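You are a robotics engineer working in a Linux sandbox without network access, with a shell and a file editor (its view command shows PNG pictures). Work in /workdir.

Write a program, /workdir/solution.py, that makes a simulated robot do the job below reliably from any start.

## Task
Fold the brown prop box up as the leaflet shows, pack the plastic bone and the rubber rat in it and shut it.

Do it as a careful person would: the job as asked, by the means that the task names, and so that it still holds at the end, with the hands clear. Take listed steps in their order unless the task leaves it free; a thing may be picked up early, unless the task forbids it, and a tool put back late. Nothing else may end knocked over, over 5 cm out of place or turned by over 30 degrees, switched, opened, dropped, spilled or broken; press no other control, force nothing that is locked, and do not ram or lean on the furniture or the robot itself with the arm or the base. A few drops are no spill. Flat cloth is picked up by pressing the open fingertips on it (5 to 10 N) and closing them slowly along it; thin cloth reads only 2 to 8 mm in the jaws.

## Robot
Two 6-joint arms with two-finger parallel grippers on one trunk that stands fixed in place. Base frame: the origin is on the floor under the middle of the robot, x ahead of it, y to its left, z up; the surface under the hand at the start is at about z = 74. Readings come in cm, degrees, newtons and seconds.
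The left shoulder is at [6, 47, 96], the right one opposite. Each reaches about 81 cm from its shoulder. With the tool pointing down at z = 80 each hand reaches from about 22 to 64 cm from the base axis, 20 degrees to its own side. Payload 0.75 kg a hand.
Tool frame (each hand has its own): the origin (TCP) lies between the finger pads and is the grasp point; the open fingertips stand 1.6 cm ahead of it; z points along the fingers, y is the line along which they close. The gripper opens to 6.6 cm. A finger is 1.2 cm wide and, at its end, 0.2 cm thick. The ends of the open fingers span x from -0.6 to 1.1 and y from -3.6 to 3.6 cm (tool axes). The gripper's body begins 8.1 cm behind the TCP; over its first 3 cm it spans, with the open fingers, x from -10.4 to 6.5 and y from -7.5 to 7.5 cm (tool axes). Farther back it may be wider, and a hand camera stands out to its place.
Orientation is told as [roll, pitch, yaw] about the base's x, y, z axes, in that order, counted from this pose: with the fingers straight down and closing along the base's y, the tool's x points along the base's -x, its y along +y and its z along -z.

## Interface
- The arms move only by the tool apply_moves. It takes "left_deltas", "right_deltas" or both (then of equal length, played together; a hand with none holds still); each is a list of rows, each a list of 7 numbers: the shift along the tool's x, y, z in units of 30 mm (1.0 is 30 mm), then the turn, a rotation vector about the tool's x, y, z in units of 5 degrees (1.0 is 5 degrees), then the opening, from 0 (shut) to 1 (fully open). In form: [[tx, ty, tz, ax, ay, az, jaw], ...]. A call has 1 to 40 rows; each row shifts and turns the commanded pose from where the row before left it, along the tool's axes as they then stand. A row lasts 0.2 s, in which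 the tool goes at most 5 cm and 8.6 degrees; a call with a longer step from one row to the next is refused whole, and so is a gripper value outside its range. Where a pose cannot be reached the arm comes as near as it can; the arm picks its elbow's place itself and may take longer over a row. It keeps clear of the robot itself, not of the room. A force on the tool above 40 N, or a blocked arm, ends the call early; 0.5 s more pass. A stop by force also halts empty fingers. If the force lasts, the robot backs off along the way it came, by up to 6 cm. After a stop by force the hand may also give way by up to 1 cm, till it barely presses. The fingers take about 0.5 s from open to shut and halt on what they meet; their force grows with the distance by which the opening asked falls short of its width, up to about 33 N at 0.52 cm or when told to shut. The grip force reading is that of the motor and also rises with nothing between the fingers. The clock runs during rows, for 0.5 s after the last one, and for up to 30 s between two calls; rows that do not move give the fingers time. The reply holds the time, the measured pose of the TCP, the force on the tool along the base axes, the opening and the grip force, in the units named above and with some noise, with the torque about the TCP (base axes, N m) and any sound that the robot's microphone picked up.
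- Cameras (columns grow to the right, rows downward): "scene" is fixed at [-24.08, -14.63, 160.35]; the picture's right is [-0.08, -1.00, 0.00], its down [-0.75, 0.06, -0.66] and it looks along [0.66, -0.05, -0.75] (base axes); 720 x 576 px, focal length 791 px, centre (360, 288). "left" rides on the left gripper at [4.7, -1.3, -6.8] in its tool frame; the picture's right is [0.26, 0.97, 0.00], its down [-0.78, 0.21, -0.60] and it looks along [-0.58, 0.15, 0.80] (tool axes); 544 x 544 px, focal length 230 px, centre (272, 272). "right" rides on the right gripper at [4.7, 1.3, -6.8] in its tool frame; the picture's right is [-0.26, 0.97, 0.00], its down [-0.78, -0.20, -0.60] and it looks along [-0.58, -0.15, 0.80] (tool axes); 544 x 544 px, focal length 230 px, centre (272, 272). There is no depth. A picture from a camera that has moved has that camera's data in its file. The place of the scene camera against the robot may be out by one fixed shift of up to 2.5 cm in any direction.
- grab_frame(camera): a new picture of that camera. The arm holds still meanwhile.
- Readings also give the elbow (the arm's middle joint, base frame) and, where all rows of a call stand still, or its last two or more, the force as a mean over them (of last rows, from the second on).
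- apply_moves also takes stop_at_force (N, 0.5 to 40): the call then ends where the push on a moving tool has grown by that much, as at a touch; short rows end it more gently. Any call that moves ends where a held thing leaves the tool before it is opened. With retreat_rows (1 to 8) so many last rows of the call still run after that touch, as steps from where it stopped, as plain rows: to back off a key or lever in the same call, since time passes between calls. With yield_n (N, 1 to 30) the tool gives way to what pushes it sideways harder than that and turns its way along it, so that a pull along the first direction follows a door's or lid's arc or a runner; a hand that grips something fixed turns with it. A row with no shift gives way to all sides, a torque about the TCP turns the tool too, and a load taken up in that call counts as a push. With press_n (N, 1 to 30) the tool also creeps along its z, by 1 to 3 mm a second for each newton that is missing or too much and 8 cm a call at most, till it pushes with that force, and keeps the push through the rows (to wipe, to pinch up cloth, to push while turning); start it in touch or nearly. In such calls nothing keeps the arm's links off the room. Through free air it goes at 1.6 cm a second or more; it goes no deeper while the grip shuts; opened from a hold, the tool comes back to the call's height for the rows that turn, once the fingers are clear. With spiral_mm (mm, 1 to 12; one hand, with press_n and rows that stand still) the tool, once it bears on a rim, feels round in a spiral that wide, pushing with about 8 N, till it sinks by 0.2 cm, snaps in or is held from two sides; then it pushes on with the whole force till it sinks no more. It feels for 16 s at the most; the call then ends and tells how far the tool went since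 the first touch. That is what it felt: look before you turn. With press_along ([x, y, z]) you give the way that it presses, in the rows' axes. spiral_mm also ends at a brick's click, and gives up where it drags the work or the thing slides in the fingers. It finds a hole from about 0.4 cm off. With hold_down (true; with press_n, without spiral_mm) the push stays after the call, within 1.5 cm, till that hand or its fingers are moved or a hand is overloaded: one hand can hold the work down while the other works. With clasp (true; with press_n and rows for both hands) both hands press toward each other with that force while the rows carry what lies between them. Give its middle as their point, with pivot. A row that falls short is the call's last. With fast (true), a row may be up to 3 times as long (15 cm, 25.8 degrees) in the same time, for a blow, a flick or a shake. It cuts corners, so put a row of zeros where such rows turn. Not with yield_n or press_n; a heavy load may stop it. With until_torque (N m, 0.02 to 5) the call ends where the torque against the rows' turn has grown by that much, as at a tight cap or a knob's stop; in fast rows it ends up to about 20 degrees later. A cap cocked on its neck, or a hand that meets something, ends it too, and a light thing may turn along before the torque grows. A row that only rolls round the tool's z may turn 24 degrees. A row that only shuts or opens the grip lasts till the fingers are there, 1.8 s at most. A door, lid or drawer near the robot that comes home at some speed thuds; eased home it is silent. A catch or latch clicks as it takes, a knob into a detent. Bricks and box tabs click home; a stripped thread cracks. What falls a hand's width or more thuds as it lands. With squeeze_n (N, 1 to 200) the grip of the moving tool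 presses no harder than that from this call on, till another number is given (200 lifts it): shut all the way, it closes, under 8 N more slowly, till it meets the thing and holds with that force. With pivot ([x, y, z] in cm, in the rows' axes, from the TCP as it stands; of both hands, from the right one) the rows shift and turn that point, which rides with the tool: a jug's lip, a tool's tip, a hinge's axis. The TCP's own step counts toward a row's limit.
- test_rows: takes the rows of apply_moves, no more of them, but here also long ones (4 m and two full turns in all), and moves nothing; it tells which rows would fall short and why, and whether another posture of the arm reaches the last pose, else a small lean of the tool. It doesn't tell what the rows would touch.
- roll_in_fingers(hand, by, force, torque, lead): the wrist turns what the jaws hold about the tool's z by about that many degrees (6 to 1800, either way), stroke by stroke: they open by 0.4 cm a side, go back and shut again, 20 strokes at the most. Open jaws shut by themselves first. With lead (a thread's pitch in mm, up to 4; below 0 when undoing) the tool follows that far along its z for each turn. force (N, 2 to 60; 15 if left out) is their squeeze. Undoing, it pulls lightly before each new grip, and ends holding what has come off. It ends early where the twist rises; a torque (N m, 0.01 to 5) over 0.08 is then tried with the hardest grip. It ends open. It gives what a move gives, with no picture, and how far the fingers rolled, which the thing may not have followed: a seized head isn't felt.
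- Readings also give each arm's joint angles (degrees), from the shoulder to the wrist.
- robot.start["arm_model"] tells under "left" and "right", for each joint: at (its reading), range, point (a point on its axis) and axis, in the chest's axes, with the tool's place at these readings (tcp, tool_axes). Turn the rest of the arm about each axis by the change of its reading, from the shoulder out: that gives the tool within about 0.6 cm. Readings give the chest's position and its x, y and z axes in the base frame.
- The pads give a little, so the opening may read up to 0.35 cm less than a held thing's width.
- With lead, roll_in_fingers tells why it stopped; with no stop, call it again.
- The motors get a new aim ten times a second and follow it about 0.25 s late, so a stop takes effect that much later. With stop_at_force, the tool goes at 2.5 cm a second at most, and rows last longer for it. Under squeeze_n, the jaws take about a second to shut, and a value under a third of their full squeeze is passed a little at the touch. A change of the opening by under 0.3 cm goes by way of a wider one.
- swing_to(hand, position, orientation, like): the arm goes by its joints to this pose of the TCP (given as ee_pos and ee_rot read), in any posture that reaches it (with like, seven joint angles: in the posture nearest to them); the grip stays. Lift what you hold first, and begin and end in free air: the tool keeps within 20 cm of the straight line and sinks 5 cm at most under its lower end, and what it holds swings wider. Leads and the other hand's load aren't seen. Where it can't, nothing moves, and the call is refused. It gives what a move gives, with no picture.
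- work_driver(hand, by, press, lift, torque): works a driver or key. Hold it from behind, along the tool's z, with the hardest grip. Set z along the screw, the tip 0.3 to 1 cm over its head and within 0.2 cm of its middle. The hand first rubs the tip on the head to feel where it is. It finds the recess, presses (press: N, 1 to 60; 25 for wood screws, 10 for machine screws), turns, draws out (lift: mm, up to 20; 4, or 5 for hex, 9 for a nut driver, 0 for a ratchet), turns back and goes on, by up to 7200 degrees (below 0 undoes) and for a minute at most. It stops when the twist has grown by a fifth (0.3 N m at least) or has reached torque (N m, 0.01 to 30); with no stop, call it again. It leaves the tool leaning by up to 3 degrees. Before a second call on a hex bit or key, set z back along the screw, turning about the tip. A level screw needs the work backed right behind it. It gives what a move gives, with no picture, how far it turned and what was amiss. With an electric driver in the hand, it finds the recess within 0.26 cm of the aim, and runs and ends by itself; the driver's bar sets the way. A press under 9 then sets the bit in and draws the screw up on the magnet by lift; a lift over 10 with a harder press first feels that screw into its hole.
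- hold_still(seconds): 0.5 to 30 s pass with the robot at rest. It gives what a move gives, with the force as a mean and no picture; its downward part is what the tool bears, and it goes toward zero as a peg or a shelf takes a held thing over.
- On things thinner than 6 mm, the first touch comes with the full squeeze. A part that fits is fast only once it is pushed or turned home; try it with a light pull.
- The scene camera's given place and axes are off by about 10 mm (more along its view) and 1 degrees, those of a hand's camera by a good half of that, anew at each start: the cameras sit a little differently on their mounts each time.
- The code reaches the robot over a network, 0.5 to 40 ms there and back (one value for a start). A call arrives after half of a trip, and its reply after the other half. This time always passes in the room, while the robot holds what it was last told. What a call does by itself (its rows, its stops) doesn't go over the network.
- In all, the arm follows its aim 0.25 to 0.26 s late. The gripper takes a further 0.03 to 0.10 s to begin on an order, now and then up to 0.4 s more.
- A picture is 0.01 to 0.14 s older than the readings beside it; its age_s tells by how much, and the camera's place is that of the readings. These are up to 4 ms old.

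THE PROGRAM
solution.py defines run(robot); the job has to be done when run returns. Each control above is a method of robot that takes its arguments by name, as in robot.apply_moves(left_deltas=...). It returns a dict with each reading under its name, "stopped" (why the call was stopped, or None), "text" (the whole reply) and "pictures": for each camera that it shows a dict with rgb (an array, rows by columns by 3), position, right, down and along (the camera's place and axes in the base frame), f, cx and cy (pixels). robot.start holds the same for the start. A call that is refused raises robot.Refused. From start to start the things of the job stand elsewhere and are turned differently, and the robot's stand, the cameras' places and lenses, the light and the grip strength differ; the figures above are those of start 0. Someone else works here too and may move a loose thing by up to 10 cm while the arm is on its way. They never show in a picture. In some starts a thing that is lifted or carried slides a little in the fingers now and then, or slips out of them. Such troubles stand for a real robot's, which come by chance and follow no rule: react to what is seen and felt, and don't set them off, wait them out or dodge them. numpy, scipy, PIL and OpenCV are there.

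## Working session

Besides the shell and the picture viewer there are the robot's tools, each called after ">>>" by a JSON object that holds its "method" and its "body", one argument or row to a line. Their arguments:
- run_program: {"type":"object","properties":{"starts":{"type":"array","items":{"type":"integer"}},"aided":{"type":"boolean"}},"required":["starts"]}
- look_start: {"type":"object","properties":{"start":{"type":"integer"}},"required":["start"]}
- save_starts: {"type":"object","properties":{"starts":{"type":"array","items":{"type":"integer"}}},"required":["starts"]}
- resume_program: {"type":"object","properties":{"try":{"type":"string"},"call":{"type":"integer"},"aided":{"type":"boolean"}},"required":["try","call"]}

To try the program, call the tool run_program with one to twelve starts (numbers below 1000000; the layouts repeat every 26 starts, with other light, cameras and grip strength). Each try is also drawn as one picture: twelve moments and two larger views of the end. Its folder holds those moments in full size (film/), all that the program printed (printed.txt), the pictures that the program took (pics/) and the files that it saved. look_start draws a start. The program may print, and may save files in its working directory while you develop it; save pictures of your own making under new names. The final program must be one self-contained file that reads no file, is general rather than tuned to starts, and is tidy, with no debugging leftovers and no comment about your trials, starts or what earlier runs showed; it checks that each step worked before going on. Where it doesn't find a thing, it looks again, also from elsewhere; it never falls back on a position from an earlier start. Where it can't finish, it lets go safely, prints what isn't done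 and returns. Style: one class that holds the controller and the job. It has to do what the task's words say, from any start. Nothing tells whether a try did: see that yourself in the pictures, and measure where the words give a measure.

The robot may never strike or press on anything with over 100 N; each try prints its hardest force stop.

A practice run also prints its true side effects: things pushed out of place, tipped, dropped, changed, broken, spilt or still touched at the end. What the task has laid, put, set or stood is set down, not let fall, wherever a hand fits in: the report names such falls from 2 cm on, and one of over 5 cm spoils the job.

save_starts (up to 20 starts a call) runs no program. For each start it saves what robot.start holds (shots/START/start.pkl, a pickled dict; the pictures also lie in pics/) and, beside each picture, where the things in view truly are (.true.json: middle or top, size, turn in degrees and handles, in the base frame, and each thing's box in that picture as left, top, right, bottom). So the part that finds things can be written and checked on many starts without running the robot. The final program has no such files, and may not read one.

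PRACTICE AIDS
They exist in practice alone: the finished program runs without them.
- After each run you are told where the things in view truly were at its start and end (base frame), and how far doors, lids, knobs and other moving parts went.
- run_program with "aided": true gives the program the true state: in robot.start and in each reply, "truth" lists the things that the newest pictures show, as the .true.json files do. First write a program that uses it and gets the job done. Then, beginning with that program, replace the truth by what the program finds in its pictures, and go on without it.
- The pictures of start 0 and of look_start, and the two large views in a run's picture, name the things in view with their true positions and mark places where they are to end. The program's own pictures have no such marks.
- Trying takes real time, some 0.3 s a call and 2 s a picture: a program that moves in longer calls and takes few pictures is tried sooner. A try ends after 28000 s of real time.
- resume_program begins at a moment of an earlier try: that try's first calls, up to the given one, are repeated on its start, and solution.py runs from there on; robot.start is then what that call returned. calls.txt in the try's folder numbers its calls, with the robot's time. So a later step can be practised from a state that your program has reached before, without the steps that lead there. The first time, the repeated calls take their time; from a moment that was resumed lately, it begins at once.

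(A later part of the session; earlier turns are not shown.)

```bash
cd /workdir; for f in ops9 ops10 ops12 e24 e15; do echo "#### $f"; cat dev/$f.py; done; echo; cat r3.py; cat dev/est0.py
```

```text
#### ops9
def roll(b,FH=25,ph=46,X0=0):
    b.sync(); h='left'; t0=b.ang('roll')
    def mk(fl,lam):
        def way(y,z,phi,w=6.59,cmd=None,F=(0,0),n=None):
            c=A(0,-cs_(phi)[0],cs_(phi)[1]); up=A(0,cs_(phi)[1],cs_(phi)[0]); up=up*cs_(lam)[0]-A(cs_(lam)[1],0,0)
            return Way(A(X0,y,z)+c*w/2,aim(-up,c*fl),F=(0,*F),jaw=np.clip((w if cmd is None else cmd)/6.59,0,1),pt=A(.25,0,1.65),n=n)
        return way
    KEY=lambda w:[w(13,4,0,0),w(18,6,ph),w(15,.3,ph),w(12,2.5,ph),w(8.8,3.5,ph),w(8.8,3.6,15,4),w(8.8,2,10,2)]
    sc,w=max([(min(8,score(b,h,KEY(w)))-lam*.1,w) for lam in(0,6) for w in[mk(-1,lam)]],key=lambda x:x[0])
    W=holder(b,'right',(0,-4,0),KEY(w),tilts=(15,22,28),zc=7.5); hold(b,'right',W,FH); b.sync()
    def go(ws,tag,**k):
        for i in range(3):
            r=M(b,h,ws(),tag=tag,**{'learn':0,**k})
            if not r['stopped']: return
            M(b,'right',[W(.2,(0,0,-3),2),W(.2,(0,0,-FH),4)])
    def on(f,n=2):
        H=A(8.67,.15)+.15*cs_(f-90); p=H+5.6*cs_(f)-1.4*cs_(90-ph) if f<90-ph else H+np.interp(f,[90-ph,90],[4.2,3.5])*cs_(f)
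        return w(p[0]+b.shift()[1],max(p[1],.3),ph,F=3*cs_(f+90),n=n)
    def pin(f,phi,ww,dz=0,k=0,n=2):
        p=A(8.67,.15)+5.6*cs_(f)+(1.8+dz)*cs_(90-phi)+ww/2*cs_(-phi); return w(p[0]+b.shift()[1],p[1],phi,ww,F=k*cs_(f+90),n=n)
    b.swing(left=pin(0,10,3.5,8),tag=f'roll {sc:.0f}'); b.pic(h); b.sync()
    M(b,h,[pin(0,10,3.5,4),pin(0,10,3.5),pin(0,10,0,n=5),pin(0,10,0,n=3)],squeeze_n=25,tag='pinch')
    go(lambda:[pin(f,np.interp(f,[0,30],[10,0]),0,k=min(6,f/3)) for f in(10,20,30)],'lift'); rest(b,3)
    M(b,h,[pin(25,0,0),pin(25,0,3.5,n=4),pin(25,0,3.5,5),w(17.5,7,ph),w(17,1,ph)],tag='back',learn=0); f0=b.ang('front wall')
    for fs in((f0,f0+8,f0+16),(48,56),(64,72),(80,88)): go(lambda:[on(f) for f in fs],f'f{fs[-1]}')
    rest(b,5); b.pic('scene'); b.store(); tuck(b,W,FH)
def tuck(b,W=None,FH=25,X=4):
    h='left'; d=b.shift()
    def w(y,z,phi,w=6.59,cmd=None,F=(0,0),n=None):
        c=A(0,-cs_(phi)[0],cs_(phi)[1]); up=A(0,cs_(phi)[1],cs_(phi)[0])
        return Way(A(X,y,z)+c*w/2,aim(-up,-c),F=(0,*F),jaw=np.clip((w if cmd is None else cmd)/6.59,0,1),pt=A(.25,0,1.65),n=n)
    def vee(t,a,phi,Fz,dy=0,sq=0,Fy=3):
        wt=np.clip(t-85,8,90); T=panel_frames({'front wall':90,'wall top':wt,'inner wall':t-wt})['inner wall']; q=(T[0]@[0,14.24+a,-.15]+T[1])[1:]
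        ww=(8.82-q[0])/cs_(phi)[0]; return w(8.85+d[1]+dy,q[1]-ww*cs_(phi)[1],phi,ww,ww-sq,F=(-Fy,-Fz),n=3)
    def show(): b.pic(h); b.say('   ',st(b,h),*[b.ang(n) for n in('front wall','wall top','inner wall')])
    M(b,h,w(8.85+d[1],3.6,46,4.9,F=(-3,0)),tag='close',squeeze_n=40,learn=0)
    for a in((75,2.3,44,0),(90,2.3,36,7),(105,2.6,28,8),(120,3,22,8),(135,3.4,18,7),(150,3.8,16,6),(162,4.1,15,6)): M(b,h,vee(*a),tag=f'vee{a[0]}',learn=0); show()
    b.store()
    if W: unhold(b,'right',W)
    else: p,R=b.planned('right'); M(b,'right',[Way(p,R,n=4),Way(p+UP*1.5,R,n=3),Way(p+UP*11,R)])
    b.swing(right=ik('right',PARK['right'],rot([0,0,0])),tag='free')
    M(b,h,[vee(162,4.1,p,2,dy,Fy=0) for p,dy in((12,1.5),(6,3),(0,5))],tag='level',learn=0); show()
    for t,s in((172,0),(180,0)): M(b,h,vee(t,4.1,0,3,5,s-.1,0),tag=f'vee{t}',learn=0); show()
    b.sync(); b.store(); W=holder(b,'right',(-6,8.2,5.5),[w(8.82,1.2,0,1)],tilts=(22,30,38),zc=7.5); ax=-W(0).R[:,2]; b.say('axis',ax,W(0).R[:,0])
    b.swing(right=W(4,d=ax*7),tag='over'); M(b,'right',W(1.5),tag='near'); b.pic('right'); b.sync(); b.store()
    for F in(3,10,16,22,28,34):
        r=M(b,'right',W(.2,(0,0,-F),3),tag=f'press{F}',learn=0); show()
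        if 'click' in r['text']: break
    M(b,'right',[W(.2,n=4),W(1.5,n=3),W(4,d=ax*7)],tag='up'); show(); b.travel('right',PARK['right'],rot([0,0,0]))
    b.store(); y=8.85; M(b,h,[w(y,1,0,1,0,n=3),w(y+1.5,1,0,4,n=4),w(y+1.5,1,0,4,n=3)],tag='open'); show(); M(b,h,w(y+1.5,9,0,4)); b.pic('left'); b.say(b.angles(True))
#### ops10
def chord(b,name):
    if name!='roll': return b.ang(name)
    c=cs_(b.ang('inner wall')); return b.ang('wall top')+np.degrees(np.arctan2(4.58*c[1],.68+4.58*c[0]))
def wi(b,look=True):
    if look: b.pic('right')
    return f"{b.ang('wall top'):.0f}/{b.ang('inner wall'):.0f}"+(f"/f{b.ang('front wall'):.0f}" if b.ang('front wall')>3 else '')
def stroke2(f,name,sq=10,F=18,top=42,hold=4,bite=1.2,dh=0,clear=.65,deep=-2.6):
    b,h=f.b,f.h; b.sync(); al=chord(b,name); ui=max(deep,f.L*cs_(al)[0]+clear+.2*(al<8)-6.59)
    w0=f.width(ui,0,al); p0=-np.degrees(.22/w0)*(al<12); w0=f.width(ui,p0,al); W=min(6.59,w0+1)
    seat(f,ui,al,W,F,p0)
    M(b,h,[f.way(ui,.2,p0,w0,w0,F,n=3),f.way(ui,.2,p0,w0,w0-bite,F,n=1),f.way(ui,.2,p0,w0,w0-bite,F,n=5)],squeeze_n=sq,step=9); w1=b.wd(h); g1=b.last[h+'_grip_force']
    h0=f.L*cs_(al)[1]; ws=[]
    for phi in np.r_[p0+2,p0+4,np.linspace(p0+7,top,11)]:
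        hh=np.interp(phi,[0,top],[h0,max(min(h0,1.2),h0-dh)])
        a=phi+np.degrees(np.arcsin(min(.95,(hh-ui*cs_(phi)[1])/f.L))); w=f.width(ui,phi,a); ws.append(f.way(ui,.2,phi,w,max(0,w-bite),F*np.interp(phi,[10,top],[1,.8]),n=1))
    M(b,h,ws); out=f'[{al:.0f} ui{ui:.1f} w{w1-w0:.1f}g{g1:.0f},{b.wd(h)-w:.1f} {wi(b)} c{chord(b,name):.0f}/{a:.0f} d{b.shift()@f.u:.1f}{st(b,h)}'
    if hold: rest(b,hold)
    r=.55*(a-25); W=min(6.59,gap(f,ui,0,r)+1.2)
    ws=[f.way(ui,.2,top,w,F=F*.8,n=1),f.way(ui,.2,top,W,F=F*.8,n=4),f.way(ui,.2,top/2,W,F=F/2)]
    M(b,h,ws+[f.way(ui,.2,top/2,W,F=F/2,n=2),f.way(ui,1.2,top/2,W,n=3),f.way(ui,6,0,W)],learn=0)
    b.say(f'#{b.calls}',name,out,'] ->',wi(b))
def curl2(b,s1,s2,bite,dh,go=50):
    f=best_flap(b,'right',(0,13.56),(0,1),(1,0),5.22,(0,),(12,17)); over(f,-1)
    for k in range(7):
        a=chord(b,'roll')
        if a>=go: break
        if a<17: stroke2(f,'roll',sq=s1,F=21)
        else: stroke2(f,'roll',sq=s2,F=16,bite=bite,dh=dh)
    else: return
    fold(f,'roll',max(-3.6,f.L*cs_(a)[0]-5.9),[(90,1,14),(105,20,14),(120,34,14),(140,36,14)],F=14,hold=6,marks=3); b.say(wi(b))
def curl3(b):
    f=best_flap(b,'right',(0,13.56),(0,1),(1,0),5.22,(0,),(12,17)); over(f,-1)
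    for k in range(9):
        a=chord(b,'roll')
        if a>=42: break
        if a<17: stroke2(f,'roll',sq=6.5,F=21)
        else: stroke2(f,'roll',sq=4.5,F=16)
    else: raise RuntimeError('no curl')
    fold(f,'roll',max(-3.6,f.L*cs_(a)[0]-5.9),[(90,1,14),(105,20,14),(120,34,14),(140,36,14),(155,32,14)],F=14,hold=8,marks=3); b.say(wi(b))
def roll(b,FH=25,ph=46,X0=0):
    b.sync(); h='left'
    def mk(fl,lam):
        def way(y,z,phi,w=6.59,cmd=None,F=(0,0),n=None):
            c=A(0,-cs_(phi)[0],cs_(phi)[1]); up=A(0,cs_(phi)[1],cs_(phi)[0]); up=up*cs_(lam)[0]-A(cs_(lam)[1],0,0)
            return Way(A(X0,y,z)+c*w/2,aim(-up,c*fl),F=(0,*F),jaw=np.clip((w if cmd is None else cmd)/6.59,0,1),pt=A(.25,0,1.65),n=n)
        return way
    KEY=lambda w:[w(13,4,0,0),w(18,6,ph),w(15,.3,ph),w(12,2.5,ph),w(8.8,3.5,ph),w(8.8,3.6,15,4),w(8.8,2,10,2)]
    sc,w=max([(min(8,score(b,h,KEY(w)))-lam*.1,w) for lam in(0,6) for w in[mk(-1,lam)]],key=lambda x:x[0])
    W=holder(b,'right',(0,-4,0),KEY(w),tilts=(15,22,28),zc=7.5); hold(b,'right',W,FH); b.sync()
    def show(): b.pic(h); b.say('   ',st(b,h),*[b.ang(n) for n in('front wall','wall top','inner wall','left side','right side')])
    def go(ws,tag,**k):
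        for i in range(3):
            r=M(b,h,ws(),tag=tag,**{'learn':0,**k})
            if not r['stopped']: return
            M(b,'right',[W(.2,(0,0,-3),2),W(.2,(0,0,-FH),4)])
    def on(f,n=2):
        H=A(8.67,.15)+.15*cs_(f-90); p=H+5.05*cs_(f)-1.4*cs_(90-ph) if f<90-ph else H+np.interp(f,[90-ph,90],[3.7,3.3])*cs_(f)
        return w(p[0]+b.shift()[1],max(p[1],.3),ph,F=3*cs_(f+90),n=n)
    def pin(f,phi,ww,dz=0,k=0,n=2):
        p=A(8.67,.15)+4.9*cs_(f)+(2.6+dz)*cs_(90-phi)+ww/2*cs_(-phi); return w(p[0]+b.shift()[1],p[1],phi,ww,F=k*cs_(f+90),n=n)
    p0=90-b.ang('roll')
    b.swing(left=pin(0,p0,3.5,8),tag=f'roll {sc:.0f}'); b.pic(h); b.sync()
    M(b,h,[pin(0,p0,3.5,4),pin(0,p0,3.5),pin(0,p0,0,n=5),pin(0,p0,0,n=3)],squeeze_n=25,tag='pinch')
    go(lambda:[pin(f,np.interp(f,[0,30],[p0,-8]),0,k=min(6,f/3)) for f in(10,20,30)],'lift'); rest(b,3); show()
    M(b,h,[pin(25,-5,0),pin(25,-5,3.5,n=4),pin(25,0,3.5,5),w(17,7,ph),w(16.5,1,ph)],tag='back',learn=0); f0=b.ang('front wall'); show()
    for fs in((f0,f0+8,f0+16),(48,56),(64,72),(80,88)): go(lambda:[on(f) for f in fs],f'f{fs[-1]}')
    rest(b,3); show(); b.store(); tuck(b,W,FH)
def tuck(b,W=None,FH=25,X=0):
    h='left'; d=b.shift()
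    def w(y,z,phi,w=6.59,cmd=None,F=(0,0),n=None):
        c=A(0,-cs_(phi)[0],cs_(phi)[1]); up=A(0,cs_(phi)[1],cs_(phi)[0])
        return Way(A(X,y,z)+c*w/2,aim(-up,-c),F=(0,*F),jaw=np.clip((w if cmd is None else cmd)/6.59,0,1),pt=A(.25,0,1.65),n=n)
    def vee(t,a,phi,Fz,dy=0,sq=0,Fy=3):
        wt=min(t,90); T=panel_frames({'front wall':90,'wall top':wt,'inner wall':t-wt})['inner wall']; q=(T[0]@[0,14.24+a,-.15]+T[1])[1:]
        ww=(8.82-q[0])/cs_(phi)[0]; return w(8.85+d[1]+dy,q[1]-ww*cs_(phi)[1],phi,ww,ww-sq,F=(-Fy,-Fz),n=3)
    def show(): b.pic(h); b.say('   ',st(b,h),*[b.ang(n) for n in('front wall','wall top','inner wall','left side','right side')])
    M(b,h,w(8.85+d[1],3.3,46,5.2,F=(-3,0)),tag='close',squeeze_n=40,learn=0)
    for a in((72,2.7,44,0),(90,2.7,40,6),(105,2.9,32,7),(120,3.1,24,7),(135,3.3,18,6),(150,3.5,14,5),(162,3.6,13,4)): M(b,h,vee(*a),tag=f'vee{a[0]}',learn=0); show()
    b.store()
    if W: unhold(b,'right',W)
    else: p,R=b.planned('right'); M(b,'right',[Way(p,R,n=4),Way(p+UP*1.5,R,n=3),Way(p+UP*11,R)])
    b.swing(right=ik('right',PARK['right'],rot([0,0,0])),tag='free')
    M(b,h,[vee(162,3.6,p,2,dy,Fy=0) for p,dy in((12,1),(6,2),(0,3))],tag='level',learn=0); show()
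    for t,s in((172,0),(180,0),(180,.3),(180,1)): M(b,h,vee(t,3.6,0,3,3,s,0),tag=f'vee{t}',learn=0); show()
    b.sync(); b.store(); y=8.85; M(b,h,[w(y,1.4,0,1,0,n=3),w(y+1.5,1.4,0,4,n=4),w(y+1.5,1.4,0,4,n=3)],tag='open'); show()
    if b.ang('wall top')>70 and b.ang('inner wall')>75: M(b,h,w(y+1.5,9,0,4)); b.pic('left')
    b.say(b.angles(True))
#### ops12
def lway(X,lam=0):
    def way(y,z,phi,w=6.59,cmd=None,F=(0,0),n=None):
        c=A(0,-cs_(phi)[0],cs_(phi)[1]); up=A(0,cs_(phi)[1],cs_(phi)[0]); up=up*cs_(lam)[0]-A(cs_(lam)[1],0,0)
        return Way(A(X,y,z)+c*w/2,aim(-up,-c),F=(0,*F),jaw=np.clip((w if cmd is None else cmd)/6.59,0,1),pt=A(.25,0,1.65),n=n)
    return way
def holder2(b,h,p,others,dirs,zc=6):
    p=A(*p); c=[]
    for tilt,az in dirs:
        for yaw in range(0,360,15):
            R=aim(lean(az,tilt),A(*cs_(yaw),0))
            W=lambda z,F=(0,0,0),n=None,d=(0,0,0),R=R:Way(p+UP*z+d,R,F=F,jaw=0,pt=A(.25-.6*np.clip(R[2,0]*8,-1,1),0,1.68),n=n)
            c.append((min(3,apart(W(0),others),(sph(W(0))[:-1,2]-SPH[:-1,3]).min()-zc+1,(55-stretch(b,h,[W(0)]))/2),W))
    return max([(min(m,score(b,h,[W(9),W(0)])/4),W) for m,W in sorted(c,key=lambda x:-x[0])[:30]],key=lambda x:x[0])
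def bend_top(b,FH=25,end=122,Y=11):
    b.sync(); h='left'; a0=chord(b,'roll')
    def on(w,a,n=2):
        ph=np.interp(a,[30,90],[46,56]); p=A(13.56,.15)+np.interp(a,[20,60,120],[3.6,4,3.6])*cs_(a)+.45*cs_(a-90)
        return w(p[0]+b.shift()[1],max(.4,p[1]),ph,2.5*0,F=3*cs_(a+90),n=n)
    c=[]
    for X in(-5,0,4):
        w=lway(X); KEY=[w(21,3,46,0)]+[on(w,a) for a in(15,60,90,end)]
        m,W=holder2(b,'right',(0,Y,0),KEY,[(t,a) for t in(30,36) for a in(75,90,105)]); c.append((min(m,score(b,h,KEY)/4),X,W))
    b.say([(round(x[0],1),x[1]) for x in c]); m,X,W=max(c,key=lambda x:x[0]); w=lway(X); b.say(W(0).R[:,0],W(0).R[:,2])
    def show(): b.pic(h); b.say('   ',st(b,h),*[b.ang(n) for n in('front wall','wall top','inner wall')])
    hold(b,'right',W,FH); b.swing(left=w(22,9,46,0),tag='over'); b.pic(h); b.sync()
    M(b,h,[w(21,2,46,0),w(20,.5,46,0)])
    for As in((a0-8,a0,a0+15,a0+30),(70,85,100),(110,end)): M(b,h,[on(w,a) for a in As],learn=0,tag=f'a{As[-1]:.0f}'); show()
    rest(b,5); M(b,h,[on(w,100),on(w,70),w(19,5,50,0),w(19,10,46,0)],learn=0); unhold(b,'right',W); show()
def roll(b,FH=25,ph=46):
    b.sync(); h='left'; w=lway(0); t0=chord(b,'roll')
    KEY=[w(13,4,0,0),w(18,6,ph),w(15,.3,ph),w(12,2.5,ph),w(8.8,3.5,ph),w(8.8,3.6,15,4),w(8.8,2,10,2)]
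    W=holder(b,'right',(0,-4,0),KEY,tilts=(15,22,28),zc=7.5); hold(b,'right',W,FH); b.sync()
    def show(): b.pic(h); b.say('   ',st(b,h),*[b.ang(n) for n in('front wall','wall top','inner wall','left side','right side')])
    def go(ws,tag,**k):
        for i in range(3):
            r=M(b,h,ws(),tag=tag,**{'learn':0,**k})
            if not r['stopped']: return
            M(b,'right',[W(.2,(0,0,-3),2),W(.2,(0,0,-FH),4)])
    def on(f,n=2):
        H=A(8.67,.15)+.15*cs_(f-90); phi=np.interp(f,[50,80],[ph,57]); p=H+5.4*cs_(f)-1.4*cs_(90-ph) if f<90-ph else H+np.interp(f,[90-ph,90],[4,4])*cs_(f)
        return w(p[0]+b.shift()[1],max(p[1],.3),phi,F=3*cs_(f+90),n=n)
    def pin(f,ww,dz=0,k=0,n=2):
        phi=max(-5,85-t0-f); p=A(8.67,.15)+5.1*cs_(f)+(2.8+dz)*cs_(90-phi)+ww/2*cs_(-phi); return w(p[0]+b.shift()[1],p[1],phi,ww,F=k*cs_(f+90),n=n)
    b.swing(left=pin(0,3.2,8),tag='roll'); b.pic(h); b.sync()
    M(b,h,[pin(0,3.2,4),pin(0,3.2),pin(0,0,n=5),pin(0,0,n=3)],squeeze_n=25,tag='pinch')
    go(lambda:[pin(f,0,k=min(6,f/3)) for f in(10,20,30,38)],'lift'); rest(b,3); show()
    M(b,h,[pin(22,0),pin(22,3.2,n=4),pin(22,3.2,4),w(21,7,ph),w(18,1,ph)],tag='back',learn=0); f0=b.ang('front wall'); show()
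    for fs in((f0,f0+8,f0+16),(48,56),(64,72),(80,88,94)): go(lambda:[on(f) for f in fs],f'f{fs[-1]}')
    rest(b,3); show(); b.store(); tuck(b,W,FH)
def tuck(b,W=None,FH=25,X=0):
    h='left'; d=b.shift(); w=lway(X); t0=b.ang('roll')
    def vee(t,dy=0,sq=0,Fy=4,phi=None):
        T=(45,70,90,105,120,135,150,162,180); a=np.interp(t,T,(2.9,2.8,2.8,3,3.2,3.4,3.6,3.8,3.9)); Fz=np.interp(t,T,(0,4,6,7,7,6,5,4,3))
        if phi is None: phi=np.interp(t,T,(57,50,42,35,28,21,15,13,0))
        wt=np.interp(t,[45,100,165],[15,40,90]); T=panel_frames({'front wall':90,'wall top':wt,'inner wall':t-wt})['inner wall']; q=(T[0]@[0,14.24+a,-.15]+T[1])[1:]
        ww=(8.82-q[0])/cs_(phi)[0]; return w(8.7+d[1]+dy,q[1]-ww*cs_(phi)[1],phi,ww,ww-sq,F=(-Fy,-Fz),n=3)
    def show(): b.pic(h); b.say('   ',st(b,h),*[b.ang(n) for n in('front wall','wall top','inner wall','left side','right side')])
    for t in(45,70,90,105,120,135,150,162): M(b,h,vee(t),tag=f'vee{t}',learn=0,squeeze_n=40); show()
    b.store()
    if W: unhold(b,'right',W)
    else: p,R=b.planned('right'); M(b,'right',[Way(p,R,n=4),Way(p+UP*1.5,R,n=3),Way(p+UP*11,R)])
    b.swing(right=ik('right',PARK['right'],rot([0,0,0])),tag='free')
    M(b,h,[vee(162,dy,Fy=0,phi=p) for p,dy in((12,1),(6,2),(0,3))],tag='level',learn=0); show()
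    for t,s in((172,0),(180,0),(180,.3),(180,1)): M(b,h,vee(t,3,s,0,0),tag=f'vee{t}',learn=0); show()
    b.sync(); b.store(); y=8.85; M(b,h,[w(y,1.3,0,1,0,n=3),w(y+1.5,1.3,0,4,n=4),w(y+1.5,1.3,0,4,n=3)],tag='open'); show()
    if b.ang('wall top')>70 and b.ang('inner wall')>75: M(b,h,w(y+1.5,9,0,4)); b.pic('left')
    b.say(b.angles(True))
#### e24
def run(robot):
    b=Ctl(robot); b.load('/workdir/runs/025_start15/state222.pkl'); b.say('BEGIN',np.sqrt(np.diag(b.E.P)[[3,33]])); b.cap=43
    try:
        place(b,41,-24); curl3(b); b.store()
        carry(b,'right','plastic bone',(55,-14),90)
        turn_to(b,36.5,-7,8); b.pic('scene'); b.store()
        roll(b)
    except RuntimeError as e: b.say(e)
    b.pic('scene'); b.store(); b.save()
#### e15
def wall(b,sx,nm,v):
    h='right'; lam=10; nm+=' side'; F=[20,16,23,13][v]
    f=best_flap(b,h,(sx*8.15,0),(sx,0),(0,1),4.9,(0,),(lam,)); over(f,-1)
    if not lift(f,nm,sq=[10,9,11,8][v],F=F,hold=5,ui=[-.8,-1.2,-1.2,-.8][v]): return False
    T=[(85,5,14),(100,25,14),(120,36,16),(140,36,18),(153,32,20)]
    for k in range(2):
        if b.ang(nm)<86: fold(f,nm,max(-4.8,4.9*cs_(b.ang(nm))[0]-5.9),T,F=14,hold=8,marks=3)
    return b.ang(nm)>80
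def run(robot):
    b=begin_right(robot); v=variant()%4
    try:
        place(b,42,-21)
        ok=[wall(b,1,'left',v),wall(b,-1,'right',v)]; b.pic('scene'); b.store()
        for sx,nm,o in ((1,'left',ok[0]),(-1,'right',ok[1])):
            if o:
                for sy,n in((-1,'back'),(1,'front')): sweep(b,'right',sx,sy,f'{nm} {n} ear',hold=4,F=[14,10,14,7][v])
    except RuntimeError as e: b.say(e)
    b.travel('right',PARK['right'],rot([0,0,0])); b.pic('scene'); b.store(); b.save()

from rep import *
g=load('ops3','ops4','ops5','ops6','ops7','ops9','ops10','ops12')
s,wt,iw=map(float,sys.argv[1:4])
r=Rep((37,-7,10),{'side':s,'ear':78,'wall top':wt,'inner wall':iw},err=1); b=ctl(g,r); b.cap=43; b.store=lambda:0
g['roll'](b)
CAMP={'left':A(4.7,-1.3,-6.8),'right':A(4.7,1.3,-6.8)}
TIP=A(.25,0,1.6)
NA=30
ARM_SD=A(*[1,1,1,1.5,2.5,1.5],*[.5]*3,*[.6]*3,*[.08,.15,1,1],*[.3]*8,*[.15]*6)
def arm_true(h,q,x,want_j=False):
    p,R,ax,pt=fk(h,q); n=np.cross; up=unit(pt[2]-pt[1])
    ms=[(0.8,pt[1]+up*21,1),(0.32,(pt[2]+pt[3])/2,2),(0.41,pt[3]-ax[3]*4,3),(0.72,p-R[:,2]*11.5,5)]
    tau=A(*[sum(m*.0981*ax[j]@n(c-pt[j],[0,0,-1]) for m,c,k in ms if k>=j) for j in range(1,5)])-[8,3.4,0,0]
    p,R,ax,pt=fk(h,q+x[:6])
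    scr=lambda ax,pt:np.vstack([n(ax,p-pt).T*np.pi/180,np.array(ax).T])
    Jq=scr(ax,pt)
    Ja=scr(np.array([[1,0,0],[0,1,0],n(ax[0],ax[1]),up,n(up,ax[1]),n(ax[2],ax[3]),n(ax[3],ax[4]),n(ax[4],ax[5])]),pt[[0,0,1,2,2,2,3,3]])
    Jt=np.vstack([np.array([[1,0,0],[0,1,0],[0,0,1],up,ax[3],ax[1]]).T,np.zeros((3,6))])
    J=np.hstack([Jq,np.zeros((6,6)),Jq[:,1:5]*tau,Ja,Jt]); d=J[:,12:]@x[12:]
    return (p+d[:3],RV(d[3:])@R,J) if want_j else (p+d[:3],RV(d[3:])@R)
class Est:
    def __init__(s,o,yaw):
        s.x=np.zeros(2*NA+3); s.x[-3:]=[o[0],o[1],yaw]; s.P=np.diag(np.r_[ARM_SD,ARM_SD,.05,.05,.1]**2)
    def sl(s,h): return slice(0,NA) if h=='left' else slice(NA,2*NA)
    def box(s): return A(*s.x[-3:-1],74),RZ(s.x[-1])
    def camera(s,h,pic,read):
        x=s.x[s.sl(h)]; q=readq(h,read); p0,Rr=fk(h,q)[:2]; p,R,J=arm_true(h,q,x,True)
        Rc=np.array([pic['right'],pic['down'],pic['along']]).T
        c=p+R@(Rr.T@(pic['position']-p0)+x[6:9]); Rc=R@RV(x[9:12])@Rr.T@Rc
        u,_,vt=np.linalg.svd(Rc); Rc=u@vt
        J[:3]+=np.cross(J[3:].T,c-p).T*np.pi/180; J[:3,6:9]=R; J[3:,9:12]=R
        o,F=s.box(); G=np.zeros((6,len(s.x))); G[:,s.sl(h)]=J
        G[0,-3]=G[1,-2]=G[5,-1]=-1; G[:3,-1]=-np.cross([0,0,1],c-o)*np.pi/180
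        return Rc.T@F,F.T@(c-o),np.kron(np.eye(2),F.T)@G
    def update(s,h,pic,read):
        R,c,G=s.camera(h,pic,read); N=np.diag([.03**2]*3+[.07**2]*3)
        R1,c1,Hh,n,med=fit(pic,R,c)
        y=np.r_[c1-c,VR(R1.T@R)]
        if not n>80: return None
        Pi=np.diag([1/1.2**2]*3+[1/16]*3); C=np.linalg.inv(Hh+1e-3*np.eye(6)); y=C@(Hh+Pi)@y
        K=s.P@G.T@np.linalg.inv(G@s.P@G.T+C+N); s.x=s.x+K@y; s.P=s.P-K@G@s.P
        return n,y
def aim(z,y):
    z=unit(z); y=unit(y-z*(z@y)); return np.array([np.cross(y,z),y,z]).T
def lean(az,tilt): return A(np.sin(np.radians(tilt))*np.cos(np.radians(az)),np.sin(np.radians(tilt))*np.sin(np.radians(az)),-np.cos(np.radians(tilt)))
class Cal(Bot):
    def start_est(s):
        o,F=s.frame(); s.E=Est(o,s.T['brown prop box']['yaw']+180)
    def motor(s,h,p,R):
        x=s.E.x[s.E.sl(h)]; pm,Rm=p,R
        for i in range(3):
            q=ik(h,pm,Rm,s.q[h])
            if q is None: s.say('no ik',h,p); break
            pt,Rt=arm_true(h,q,x); pm=pm+p-pt; Rm=R@Rt.T@Rm
        return pm,Rm
    def true(s,h): return arm_true(h,readq(h,s.last),s.E.x[s.E.sl(h)])
    def W(s,h,pb,Rb,pt=TIP):
        o,F=s.E.box(); R=F@Rb; return s.motor(h,o+F@A(*pb)-R@pt,R)
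    def where(s,h,pt=TIP):
        o,F=s.E.box(); p,R=s.true(h); return F.T@(p+R@pt-o)
    def look(s,h):
        u=s.E.update(h,s.pic(h),s.last); s.say('look',h,u)
    def calibrate(s,h,n=7):
        o,F=s.E.box(); rng=np.random.default_rng(3); k=0
        while k<n:
            R=RV(rng.uniform(0,35)*unit([*rng.normal(size=2),0]))@rot([0,0,SG[h]*45+(k/(n-1)-.5)*200])
            look=R@A(-.35,0,.93)
            if look[2]>-.8: continue
            hgt=rng.uniform(8,14); tgt=o+F@A(rng.uniform(-8,4),rng.uniform(-10,12),0)
            p=tgt-look/abs(look[2])*hgt*.7; p[2]=74+hgt; q=ik(h,p,R)
            if margin(q)<8 or q[4]<25 or abs(q[3])>70 or q[2]<25 or p[0]<25: continue
            s.travel(h,p,R,jaw=1); s.look(h); k+=1
    def angles(s): return ' '.join(f"{''.join(w[0] for w in n.split())}={t['now']:.0f}" for n,t in s.T.items() if 'now' in t and abs(t['now'])>.5)+' box '+str(s.T['brown prop box']['centre'])+' '+str(s.T['brown prop box']['yaw'])+' t'+str(s.T['brown prop box']['tilt'])
    def store(s): pickle.dump(dict(x=s.E.x,P=s.E.P,cmd=s.cmd,q=s.q,jaw=s.jaw,T=s.T,calls=s.calls),open(f'state{s.calls}.pkl','wb'))
    def load(s,f):
        d=pickle.load(open(f,'rb')); s.E=Est([0,0],0); s.E.x,s.E.P,s.cmd,s.q,s.jaw,s.calls=d['x'],d['P'],d['cmd'],d['q'],d['jaw'],d['calls']; s.T={**d['T'],**s.T}
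    def to(s,h,pb,Rb,pt=TIP,fix=0,**kw):
        r=s.path(h,[s.W(h,pb,Rb,pt)],quiet=True,**kw)
        for i in range(fix):
            e=s.E.box()[1]@(A(*pb)-s.where(h,pt))
            if abs(e).max()<.07: break
            r=s.go(h,s.cmd[h][0]+e,quiet=True)
        s.say(f'#{s.calls}',h[0],'aim',A(*pb),'at',s.where(h,pt),'F',r[h+'_force'],s.angles())
        return r
def variant():
    d=os.path.dirname(os.getcwd()); n=os.path.basename(os.getcwd())
    return int(n.split('start')[1].split('_')[0])//26
```

```bash
cd /workdir; cat rep.py; cat dev/fit0.py
```

```text
"""local physics replica with the robot's interface"""
import numpy as np, mujoco as mj, cv2, sys, os, pickle
src=lambda f:open('/workdir/dev/'+f).read()
exec(src('lib1.py').split('STD=')[0]); exec(src('model.py'))
KJ=A(1.4,4.2,5,.8,1.2,.17); FR=A(.15,1.14,.4,.15,.28,.17)
exec('def grav'+src('lib2.py').split('def grav')[1].split('class Way')[0])
S=lambda v:' '.join(f'{x:.6g}' for x in np.ravel(v)); Q=lambda R:S(Rot.from_matrix(R).as_quat()[[3,0,1,2]])
HL={n:(16.5 if 'side' in n or n in('front wall','back wall') else 4.5 if 'ear' in n else 14 if n=='lid flap' else 15.3) for n in PANELS if n!='base'}
FING=np.array([(.25+sx*(.6+.39*min(s,6)),y,1.65-s) for sx in(-1,1) for s in(0,6,9.7) for y in(.07*min(s,6),.25+.42*min(s,6))])
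GB=[((0,0,-9.6),(2,7.5,1.5)),((-6,0,-12.7),(4.4,2.5,2.5)),((4.8,0,-8.7),(1.7,2,1.7)),((0,0,-15),(2.5,3,4))]
def xml(kc,mu,items):
    assets='';
    def body(n):
        nonlocal assets
        par,piv,ax,poly=PANELS[n]; k=n.replace(' ','_')
        if 'ear' in n: poly=[(np.sign(x)*max(abs(x),8.5),y) for x,y in poly]
        if n=='inner wall': poly=[p for p in poly if abs(p[0])>7]
        assets+=f'<mesh name="{k}" vertex="{S(np.array([(x,y,z) for x,y in poly for z in(-.15,.15)])/100)}"/>'
        j='<freejoint/>' if not par else f'<joint name="{k}" pos="{S(A(*piv,0)/100)} " axis="{S([*ax,0])}" stiffness="{kc*HL[n]*.573}" damping="{kc*HL[n]*.02}" armature="2e-5"/>'
        g=f'<geom name="{k}" type="mesh" mesh="{k}" density="150" friction="{mu[0]}" contype="1" conaffinity="7"/>' if par else f'<geom name="base" type="box" size=".0815 .0866 .0015" density="150" friction="{mu[0]}" contype="1" conaffinity="7"/>'
        return f'<body name="{k}">{j}{g}'+''.join(body(c) for c in PANELS if PANELS[c][0]==n)+'</body>'
    box=body('base'); arms=act=eq=''
    for s in(1,-1): assets+=f'<mesh name="f{s}" vertex="{S(FING*[1,s,1]/100)}"/>'
    for h in SG:
        J=lambda i,ax:f'<joint name="{h}{i}" axis="{ax}" armature="{[.2,.5,.5,.05,.05,.01][i]}" damping="{KJ[i]*57.3*.07}" frictionloss="{(FR[i]+.1*(i==1))*KJ[i]}" solimpfriction=".999 .9999 .001" solreffriction=".005 1"/><inertial pos="0 0 0" mass=".3" diaginertia=".001 .001 .001"/>'
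        ct=f'contype="{2 if h=="left" else 8}" conaffinity="{9 if h=="left" else 3}" priority="2" friction="{mu[1]}"'
        fs=''.join(f'<body gravcomp="1"><joint name="{h}f{s}" type="slide" axis="0 {s} 0" armature=".3" damping="60" range="0 .034"/><geom name="{h[0]}F{s}" type="mesh" mesh="f{s}" mass=".03" {ct}/></body>' for s in(1,-1))
        gb=''.join(f'<geom name="{h[0]}B{i}" type="box" pos="{S(A(*p)/100)}" size="{S(A(*z)/100)}" mass=".05" {ct}/>' for i,(p,z) in enumerate(GB))
        B=lambda p='0 0 0',q='1 0 0 0':f'<body gravcomp="1" pos="{p}" quat="{q}">'
        arms+=B(S(shoulder(h)/100))+J(0,'0 0 1')+B()+J(1,'0 1 0')+B(S(RY(-EL)[:,0]*L1/100),Q(RY(-90)))+J(2,'0 1 0')+B(S([L2/100,0,0]))+J(3,'1 0 0')+B()+J(4,'0 1 0')+B()+J(5,'1 0 0')+B(S([L3/100,0,0]),Q(CT))+gb+fs+'</body>'*7
        act+=''.join(f'<position joint="{h}{i}" kp="{KJ[i]*57.3}"/>' for i in range(6))+f'<position joint="{h}f1" kp="25000" forcerange="-66 66" forcelimited="true"/>'
        eq+=f'<joint joint1="{h}f1" joint2="{h}f-1" solimp=".99 .999 .001" solref=".005 1"/>'
    return f'''<mujoco><option timestep=".002" integrator="implicitfast" cone="elliptic" impratio="10"/><compiler angle="radian"/><default><geom solref=".005 1" solimp=".98 .999 .001"/></default><asset>{assets}</asset>
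<worldbody><geom name="table" type="plane" pos="0 0 .74" size="2 2 1" friction=".3" priority="1" contype="15" conaffinity="15"/>{arms}{box}</worldbody><equality>{eq}</equality><actuator>{act}</actuator></mujoco>'''
class Rep:
    class Refused(Exception): pass
    def __init__(s,pose=(42,-21,0),ang={},kc=.1,yl=9.5,mu=(.4,.55),seed=0,err=0):
        s.m=m=mj.MjModel.from_xml_string(xml(kc,mu,0)); s.d=d=mj.MjData(m); s.rng=np.random.default_rng(seed); s.names=list(HL)
        s.ad=np.array([m.joint(n.replace(' ','_')).qposadr[0] for n in s.names]); s.b0=m.body('base').jntadr[0]; a=m.jnt_qposadr[s.b0]; s.ba=a
        d.qpos[a:a+7]=[pose[0]/100,pose[1]/100,.7415,np.cos(np.radians(pose[2])/2),0,0,np.sin(np.radians(pose[2])/2)]
        s.rest=A(*[max([v for k,v in ang.items() if n.endswith(k)],default=0) for n in s.names]); d.qpos[s.ad]=np.radians(s.rest); s.latched=False
        s.P={};s.q={};s.jaw={};s.sq={h:33 for h in SG}; s.off={h:s.rng.normal(size=6)*err*A(.1,.1,.1,.3,.3,.5) for h in SG}; s.err=s.rng.normal(size=3)*err*A(.08,.08,.3)
        for i,h in enumerate(SG):
            s.P[h]=(A(28,-38*SG[h],102),rot([0,0,0])); s.q[h]=ik(h,*s.P[h]); d.qpos[8*i:8*i+6]=np.radians(s.q[h]); d.qpos[8*i+6:8*i+8]=.033; s.jaw[h]=1; s.aim(h,s.q[h],1)
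        s.yl=A(*[yl for n in s.names]); s.film=[]; s.con={}; s.lp={h:np.zeros(3) for h in SG}; s.run(.3); s.start=s.reply()
    def aim(s,h,q,j):
        i=list(SG).index(h); s.d.ctrl[7*i:7*i+6]=np.radians(q+s.off[h]+[0,.39+.22*(grav(h,q)-6.5),.05,0,0,0]); s.d.ctrl[7*i+6]=j*.033; s.m.actuator_forcerange[7*i+6]=[-2*s.sq[h],66]
    def run(s,t):
        for k in range(int(round(t/.02))):
            th=np.degrees(s.d.qpos[s.ad]); s.rest=np.clip(s.rest,np.minimum(th-14,.62*(th-10)),th+np.clip(.6*s.rest,14,24)); span=np.where(th>s.rest,np.maximum(14,s.rest/.62+10-s.rest),np.clip(.6*s.rest,14,24))
            a=dict(zip(s.names,th))
            if a['front wall']>84 and a['wall top']>75 and a['front wall']+a['wall top']+a['inner wall']>264: s.latched=True
            if s.latched: s.rest[[s.names.index(n) for n in('front wall','wall top','inner wall')]]=90
            s.m.qpos_spring[s.ad]=np.radians(th-s.yl*np.clip((th-s.rest)/span,-1,1)); mj.mj_step(s.m,s.d,10)
        f=np.zeros(6); tot={}
        for i,c in enumerate(s.d.contact):
            n=sorted([s.m.geom(c.geom1).name,s.m.geom(c.geom2).name],key=lambda x:x[1] not in 'FB')
            if 'table' in n and n[0][1] not in 'FB': continue
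            mj.mj_contactForce(s.m,s.d,i,f); k='/'.join(x if x[1] in 'FB' else ''.join(w[0] for w in x.split('_')) for x in n); tot[k]=tot.get(k,0)+f[0]
        for k,v in tot.items(): s.con[k]=max(s.con.get(k,0),v)
    def touched(s):
        c,s.con=s.con,{}; return ' '.join(f'{k}:{v:.0f}' for k,v in c.items() if v>.5)
    def force(s,h):
        i=list(SG).index(h); q=np.degrees(s.d.qpos[8*i:8*i+6]); p,R,ax,pt=fk(h,q)
        return q-s.off[h],np.linalg.solve(np.hstack([np.cross(ax,(p-pt)/100),ax]),s.d.qfrc_constraint[8*i:8*i+6])
    def reply(s,stop=None):
        r=dict(clock=s.d.time,stopped=stop,text='clock: 0'+(f'\n{stop}' if stop else '')+('\nsound: click' if s.latched and not s.__dict__.get('told') else ''),pictures={c:None for c in('left','right','scene')}); s.told=s.latched
        for i,h in enumerate(SG):
            q,F=s.force(h); p,R=fk(h,q)[:2]; k=q*[SG[h],1,1,SG[h],1,SG[h]]
            r.update({h+'_ee_pos':p,h+'_ee_rot':rpy(R),h+'_force':F[:3],h+'_torque':F[3:],h+'_grip_width':s.d.qpos[8*i+6]*200,h+'_grip_force':max(0,-s.d.actuator_force[7*i+6]/2),h+'_joint angles':[k[0],k[1],0,*k[2:]]})
        R=s.d.body('base').xmat.reshape(3,3)
        r['truth']=[dict(name='brown prop box',centre=s.d.body('base').xpos*100+[*s.err[:2],0],yaw=np.degrees(np.arctan2(R[1,0],R[0,0]))+180+s.err[2],tilt=round(np.degrees(np.arccos(min(1,R[2,2])))))]+[dict(name=n,now=round(np.degrees(s.d.qpos[a]),1)) for n,a in zip(s.names,s.ad)]
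        return r
    def apply_moves(s,squeeze_n=None,**k):
        hs=[h for h in SG if h+'_deltas' in k]; stop=None
        for h in hs:
            if squeeze_n: s.sq[h]=min(33,squeeze_n)
        for i in range(len(k[hs[0]+'_deltas'])):
            old={h:(s.q[h],s.jaw[h]) for h in hs}
            for h in hs:
                r=np.array(k[h+'_deltas'][i]); assert np.linalg.norm(r[:3])*3<=5 and np.linalg.norm(r[3:6])*5<=8.6 and 0<=r[6]<=1,r
                p,R=s.P[h]; s.P[h]=(p+R@r[:3]*3,R@RV(r[3:6]*5)); q=ik(h,*s.P[h],s.q[h]); s.jaw[h]=r[6]
                if margin(q)<0: stop='out of reach'
                else: s.q[h]=q
            for t in(.2,.4,.6,.8,1):
                for h in hs: s.aim(h,old[h][0]+(s.q[h]-old[h][0])*t,old[h][1]+(s.jaw[h]-old[h][1])*t)
                s.run(.04)
                for h in hs: s.lp[h]=.75*s.lp[h]+.25*s.force(h)[1][:3]
            for h in hs: s.con['%sFmax'%h[0]]=max(s.con.get('%sFmax'%h[0],0),np.linalg.norm(s.lp[h])*(np.linalg.norm(s.lp[h])>38))
            if any(np.linalg.norm(s.lp[h])>46 for h in hs): stop=f'F stop row {i}'
            if stop:
                for h in hs: s.q[h]=s.force(h)[0]; s.P[h]=fk(h,s.q[h])[:2]; s.aim(h,s.q[h],s.jaw[h])
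                break
        s.run(.5); s.snap(); return s.reply(stop)
    def hold_still(s,seconds): s.run(seconds); return s.reply()
    def grab_frame(s,camera): return s.reply()
    def snap(s):
        out=[]
        for g in range(1,s.m.ngeom):
            if s.m.geom_type[g]==7: i=s.m.geom_dataid[g]; v=s.m.mesh_vert[s.m.mesh_vertadr[i]:][:s.m.mesh_vertnum[i]]
            else: v=s.m.geom_size[g]*np.array([(x,y,z) for x in(-1,1) for y in(-1,1) for z in(-1,1)])
            out.append((s.m.geom(g).name,(v@s.d.geom_xmat[g].reshape(3,3).T+s.d.geom_xpos[g])*100))
        s.film.append(out)
    def show(s,idx,pose,views=((0,90),(90,0)),ctr=(0,0,4),sc=9,size=(260,260),f='/workdir/v/a.png'):
        rows=[]
        for az,el in views:
            row=[]; Vv=(RZ(pose[2]+az)@RY(-el)); o=A(pose[0],pose[1],74)+RZ(pose[2])@ctr
            for i in idx:
                im=np.full((size[1],size[0],3),255,np.uint8)
                for n,v in sorted(s.film[i],key=lambda x:(x[1]@Vv[:,0]).mean()):
                    P=(v-o)@Vv; hull=cv2.convexHull(((P[:,1:]*[sc,-sc]+A(*size)/2)*16).astype(np.int32)); col=(200,60,0) if n[:2]=='lF' else (0,0,220) if n[:2]=='rF' else (170,170,170) if n[1]=='B' else (0,140,0) if 'ear' in n or 'wing' in n else (0,0,0)
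                    cv2.polylines(im,[hull],True,col,1,cv2.LINE_AA,4)
                cv2.putText(im,str(i+1),(3,14),0,.5,(0,0,0)); im[:,-1]=im[-1]=128; row.append(im)
            rows.append(np.hstack(row))
        cv2.imwrite(f,np.vstack(rows))
def load(*fs):
    g={'__name__':'x'}; os.makedirs('/tmp/rep_start0',exist_ok=True); os.chdir('/tmp/rep_start0')
    exec(compile('\n'.join(src(f+'.py').replace('from model import *','') for f in('lib1','model','fit0','est0','lib2','ops')+fs),'all','exec'),g); return g
def ctl(g,r,verbose=True):
    b=g['Ctl'](r); b.start_est(); b.say=lambda *a:print(*a,'{'+r.touched()+'}') if verbose else 0; return b
from model import *
from scipy.ndimage import map_coordinates
def flat_samples(step=.5):
    sil=[];cre=[]
    polys={n:np.array(v[3]) for n,v in PANELS.items()}
    for n,P in polys.items():
        for i in range(len(P)):
            a,b=P[i],P[(i+1)%len(P)]; L=np.linalg.norm(b-a); d=(b-a)/L; nr=A(d[1],-d[0])
            if L<.8: continue
            k=max(1,int(L/step))
            for s in (np.arange(k)+.5)/k:
                if min(s,1-s)*L<.25: continue
                p=a+s*(b-a)
                ins=lambda q:any(cv2.pointPolygonTest(Q.astype(np.float32),tuple(map(float,q)),False)>0 for Q in polys.values())
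                if not any(ins(p+nr*e) for e in (.1,.4,.8)): sil.append([*p,*nr])
                elif ins(p+nr*.05) and n not in('wall top','inner wall') and (nr[0]+nr[1])>0 and abs(p[1]-13.56)>.1: cre.append([*p,*nr])
    return np.array(sil),np.array(cre)
SIL,CRE=flat_samples()
def feats(rgb):
    I=rgb.astype(np.float32)+4
    lum=I.mean(2); ref=np.percentile(lum,85)
    ch=np.log(cv2.GaussianBlur(I[...,0],(0,0),.8)/cv2.GaussianBlur(I[...,1],(0,0),.8))
    dark=cv2.morphologyEx((lum<.36*ref).astype(np.uint8),cv2.MORPH_OPEN,np.ones((7,7),np.uint8))
    dark=cv2.dilate(dark,np.ones((7,7),np.uint8))
    return ch,np.log(lum),dark
def proj(P,R,c,f,cx,cy):
    Q=(P-c)@R.T; return Q[:,:2]/np.maximum(Q[:,2:],.5)*f+[cx-.5,cy-.5],Q
def fit(pic,R,c,sig=(1.2,4.),verbose=False):
    """R,c: camera in the box frame"""
    ch,lum,dark=feats(pic['rgb']); f,cx,cy=pic['f'],pic['cx'],pic['cy']; H,W=ch.shape
    R0,c0=R.copy(),c.copy()
    for it,(rng,sg) in enumerate([(40,14),(40,10),(30,7),(20,5),(14,3),(10,2),(8,1.3),(6,1),(6,1)]):
        rows=[]
        for kind,S in (('s',SIL),('c',CRE)):
            if kind=='c' and it<3: continue
            N=np.c_[S[:,2:],0*S[:,0]]
            P=np.c_[S[:,:2],0*S[:,0]+.3]
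            if kind=='s': P[:,2]=np.where(((c-P)*N).sum(1)>0,0,.3)
            uv,Q=proj(P,R,c,f,cx,cy); T=np.cross(N,[0,0,1])
            t=proj(P+T*.05,R,c,f,cx,cy)[0]-uv; t/=np.linalg.norm(t,axis=1,keepdims=True)+1e-9
            n=np.c_[t[:,1],-t[:,0]]; dn=((proj(P+N*.05,R,c,f,cx,cy)[0]-uv)*n).sum(1)/.05; n*=np.sign(dn)[:,None]; sc=abs(dn)
            ok=(Q[:,2]>2)&(uv[:,0]>3)&(uv[:,0]<W-4)&(uv[:,1]>3)&(uv[:,1]<H-4)
            uv,Q,n,t,sc=uv[ok],Q[ok],n[ok],t[ok],sc[ok]
            d=np.arange(-rng,rng+.1,.5)
            def prof(im,off):
                G=uv[:,None,None]+n[:,None,None]*(d[None,:,None,None]+np.reshape(off,(-1,1,1,1)))+t[:,None,None]*np.array([-2,0,2.])[None,None,:,None]
                return cv2.remap(im,G[...,0].reshape(len(uv),-1).astype(np.float32),G[...,1].reshape(len(uv),-1).astype(np.float32),cv2.INTER_LINEAR,borderMode=cv2.BORDER_REPLICATE).reshape(G.shape[:3]).mean(2)
            if len(uv)==0: continue
            bad=prof(dark.astype(np.float32),0)>.1
            if kind=='s':
                s=(prof(ch,-1)+prof(ch,-2)-prof(ch,1)-prof(ch,2))/2/.04
                if rng<10: s=(prof(ch,-1)-prof(ch,1))/.03
            else:
                w=np.maximum(sc*.35,1.5); lb=cv2.GaussianBlur(lum,(0,0),1.2)
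                s=((prof(lb,w)+prof(lb,-w))/2-prof(lb,0)-.5*abs(prof(lb,w)-prof(lb,-w)))/.025
            s=np.where(bad,0,s).clip(0,None)
            pk=(s>=np.roll(s,1,1))&(s>np.roll(s,-1,1))&(s>1)
            sc_=np.where(pk,np.minimum(s,3)*np.exp(-d**2/2/(sg*2)**2),0)
            j=sc_.argmax(1); good=(sc_.max(1)>.1)&(j>0)&(j<len(d)-1); j=j.clip(1,len(d)-2); i=np.arange(len(j))
            a,b_,c_=s[i,j-1],s[i,j],s[i,j+1]; r=d[j]+.25*(a-c_)/np.minimum(a-2*b_+c_,-1e-6)
            gq=np.c_[n*f/Q[:,2:],-(n*Q[:,:2]).sum(1)*f/Q[:,2]**2]@R   # d pixel / d point
            Pw=Q@R
            J=np.c_[-gq,-np.cross(Pw,gq)*np.pi/180]
            s0=sg*(1 if kind=='s' else np.maximum(1,sc*.12))
            w=1/(1+(r/s0)**2)**(1 if it<3 else 2)/s0**2*.3
            rows.append((J[good],r[good],w[good]))
        J,r,w=[np.concatenate(x) for x in zip(*rows)]
        x0=np.r_[c-c0,VR(R.T@R0)]; Pi=np.diag([1/sig[0]**2]*3+[1/sig[1]**2]*3)
        Hh=J.T@(J*w[:,None]); dx=np.linalg.solve(Hh+Pi,J.T@(w*r)-Pi@x0)
        c=c+dx[:3]; R=(RV(dx[3:])@R.T).T
    return R,c,Hh,(abs(r)<1.5).sum(),np.median(abs(r))
```

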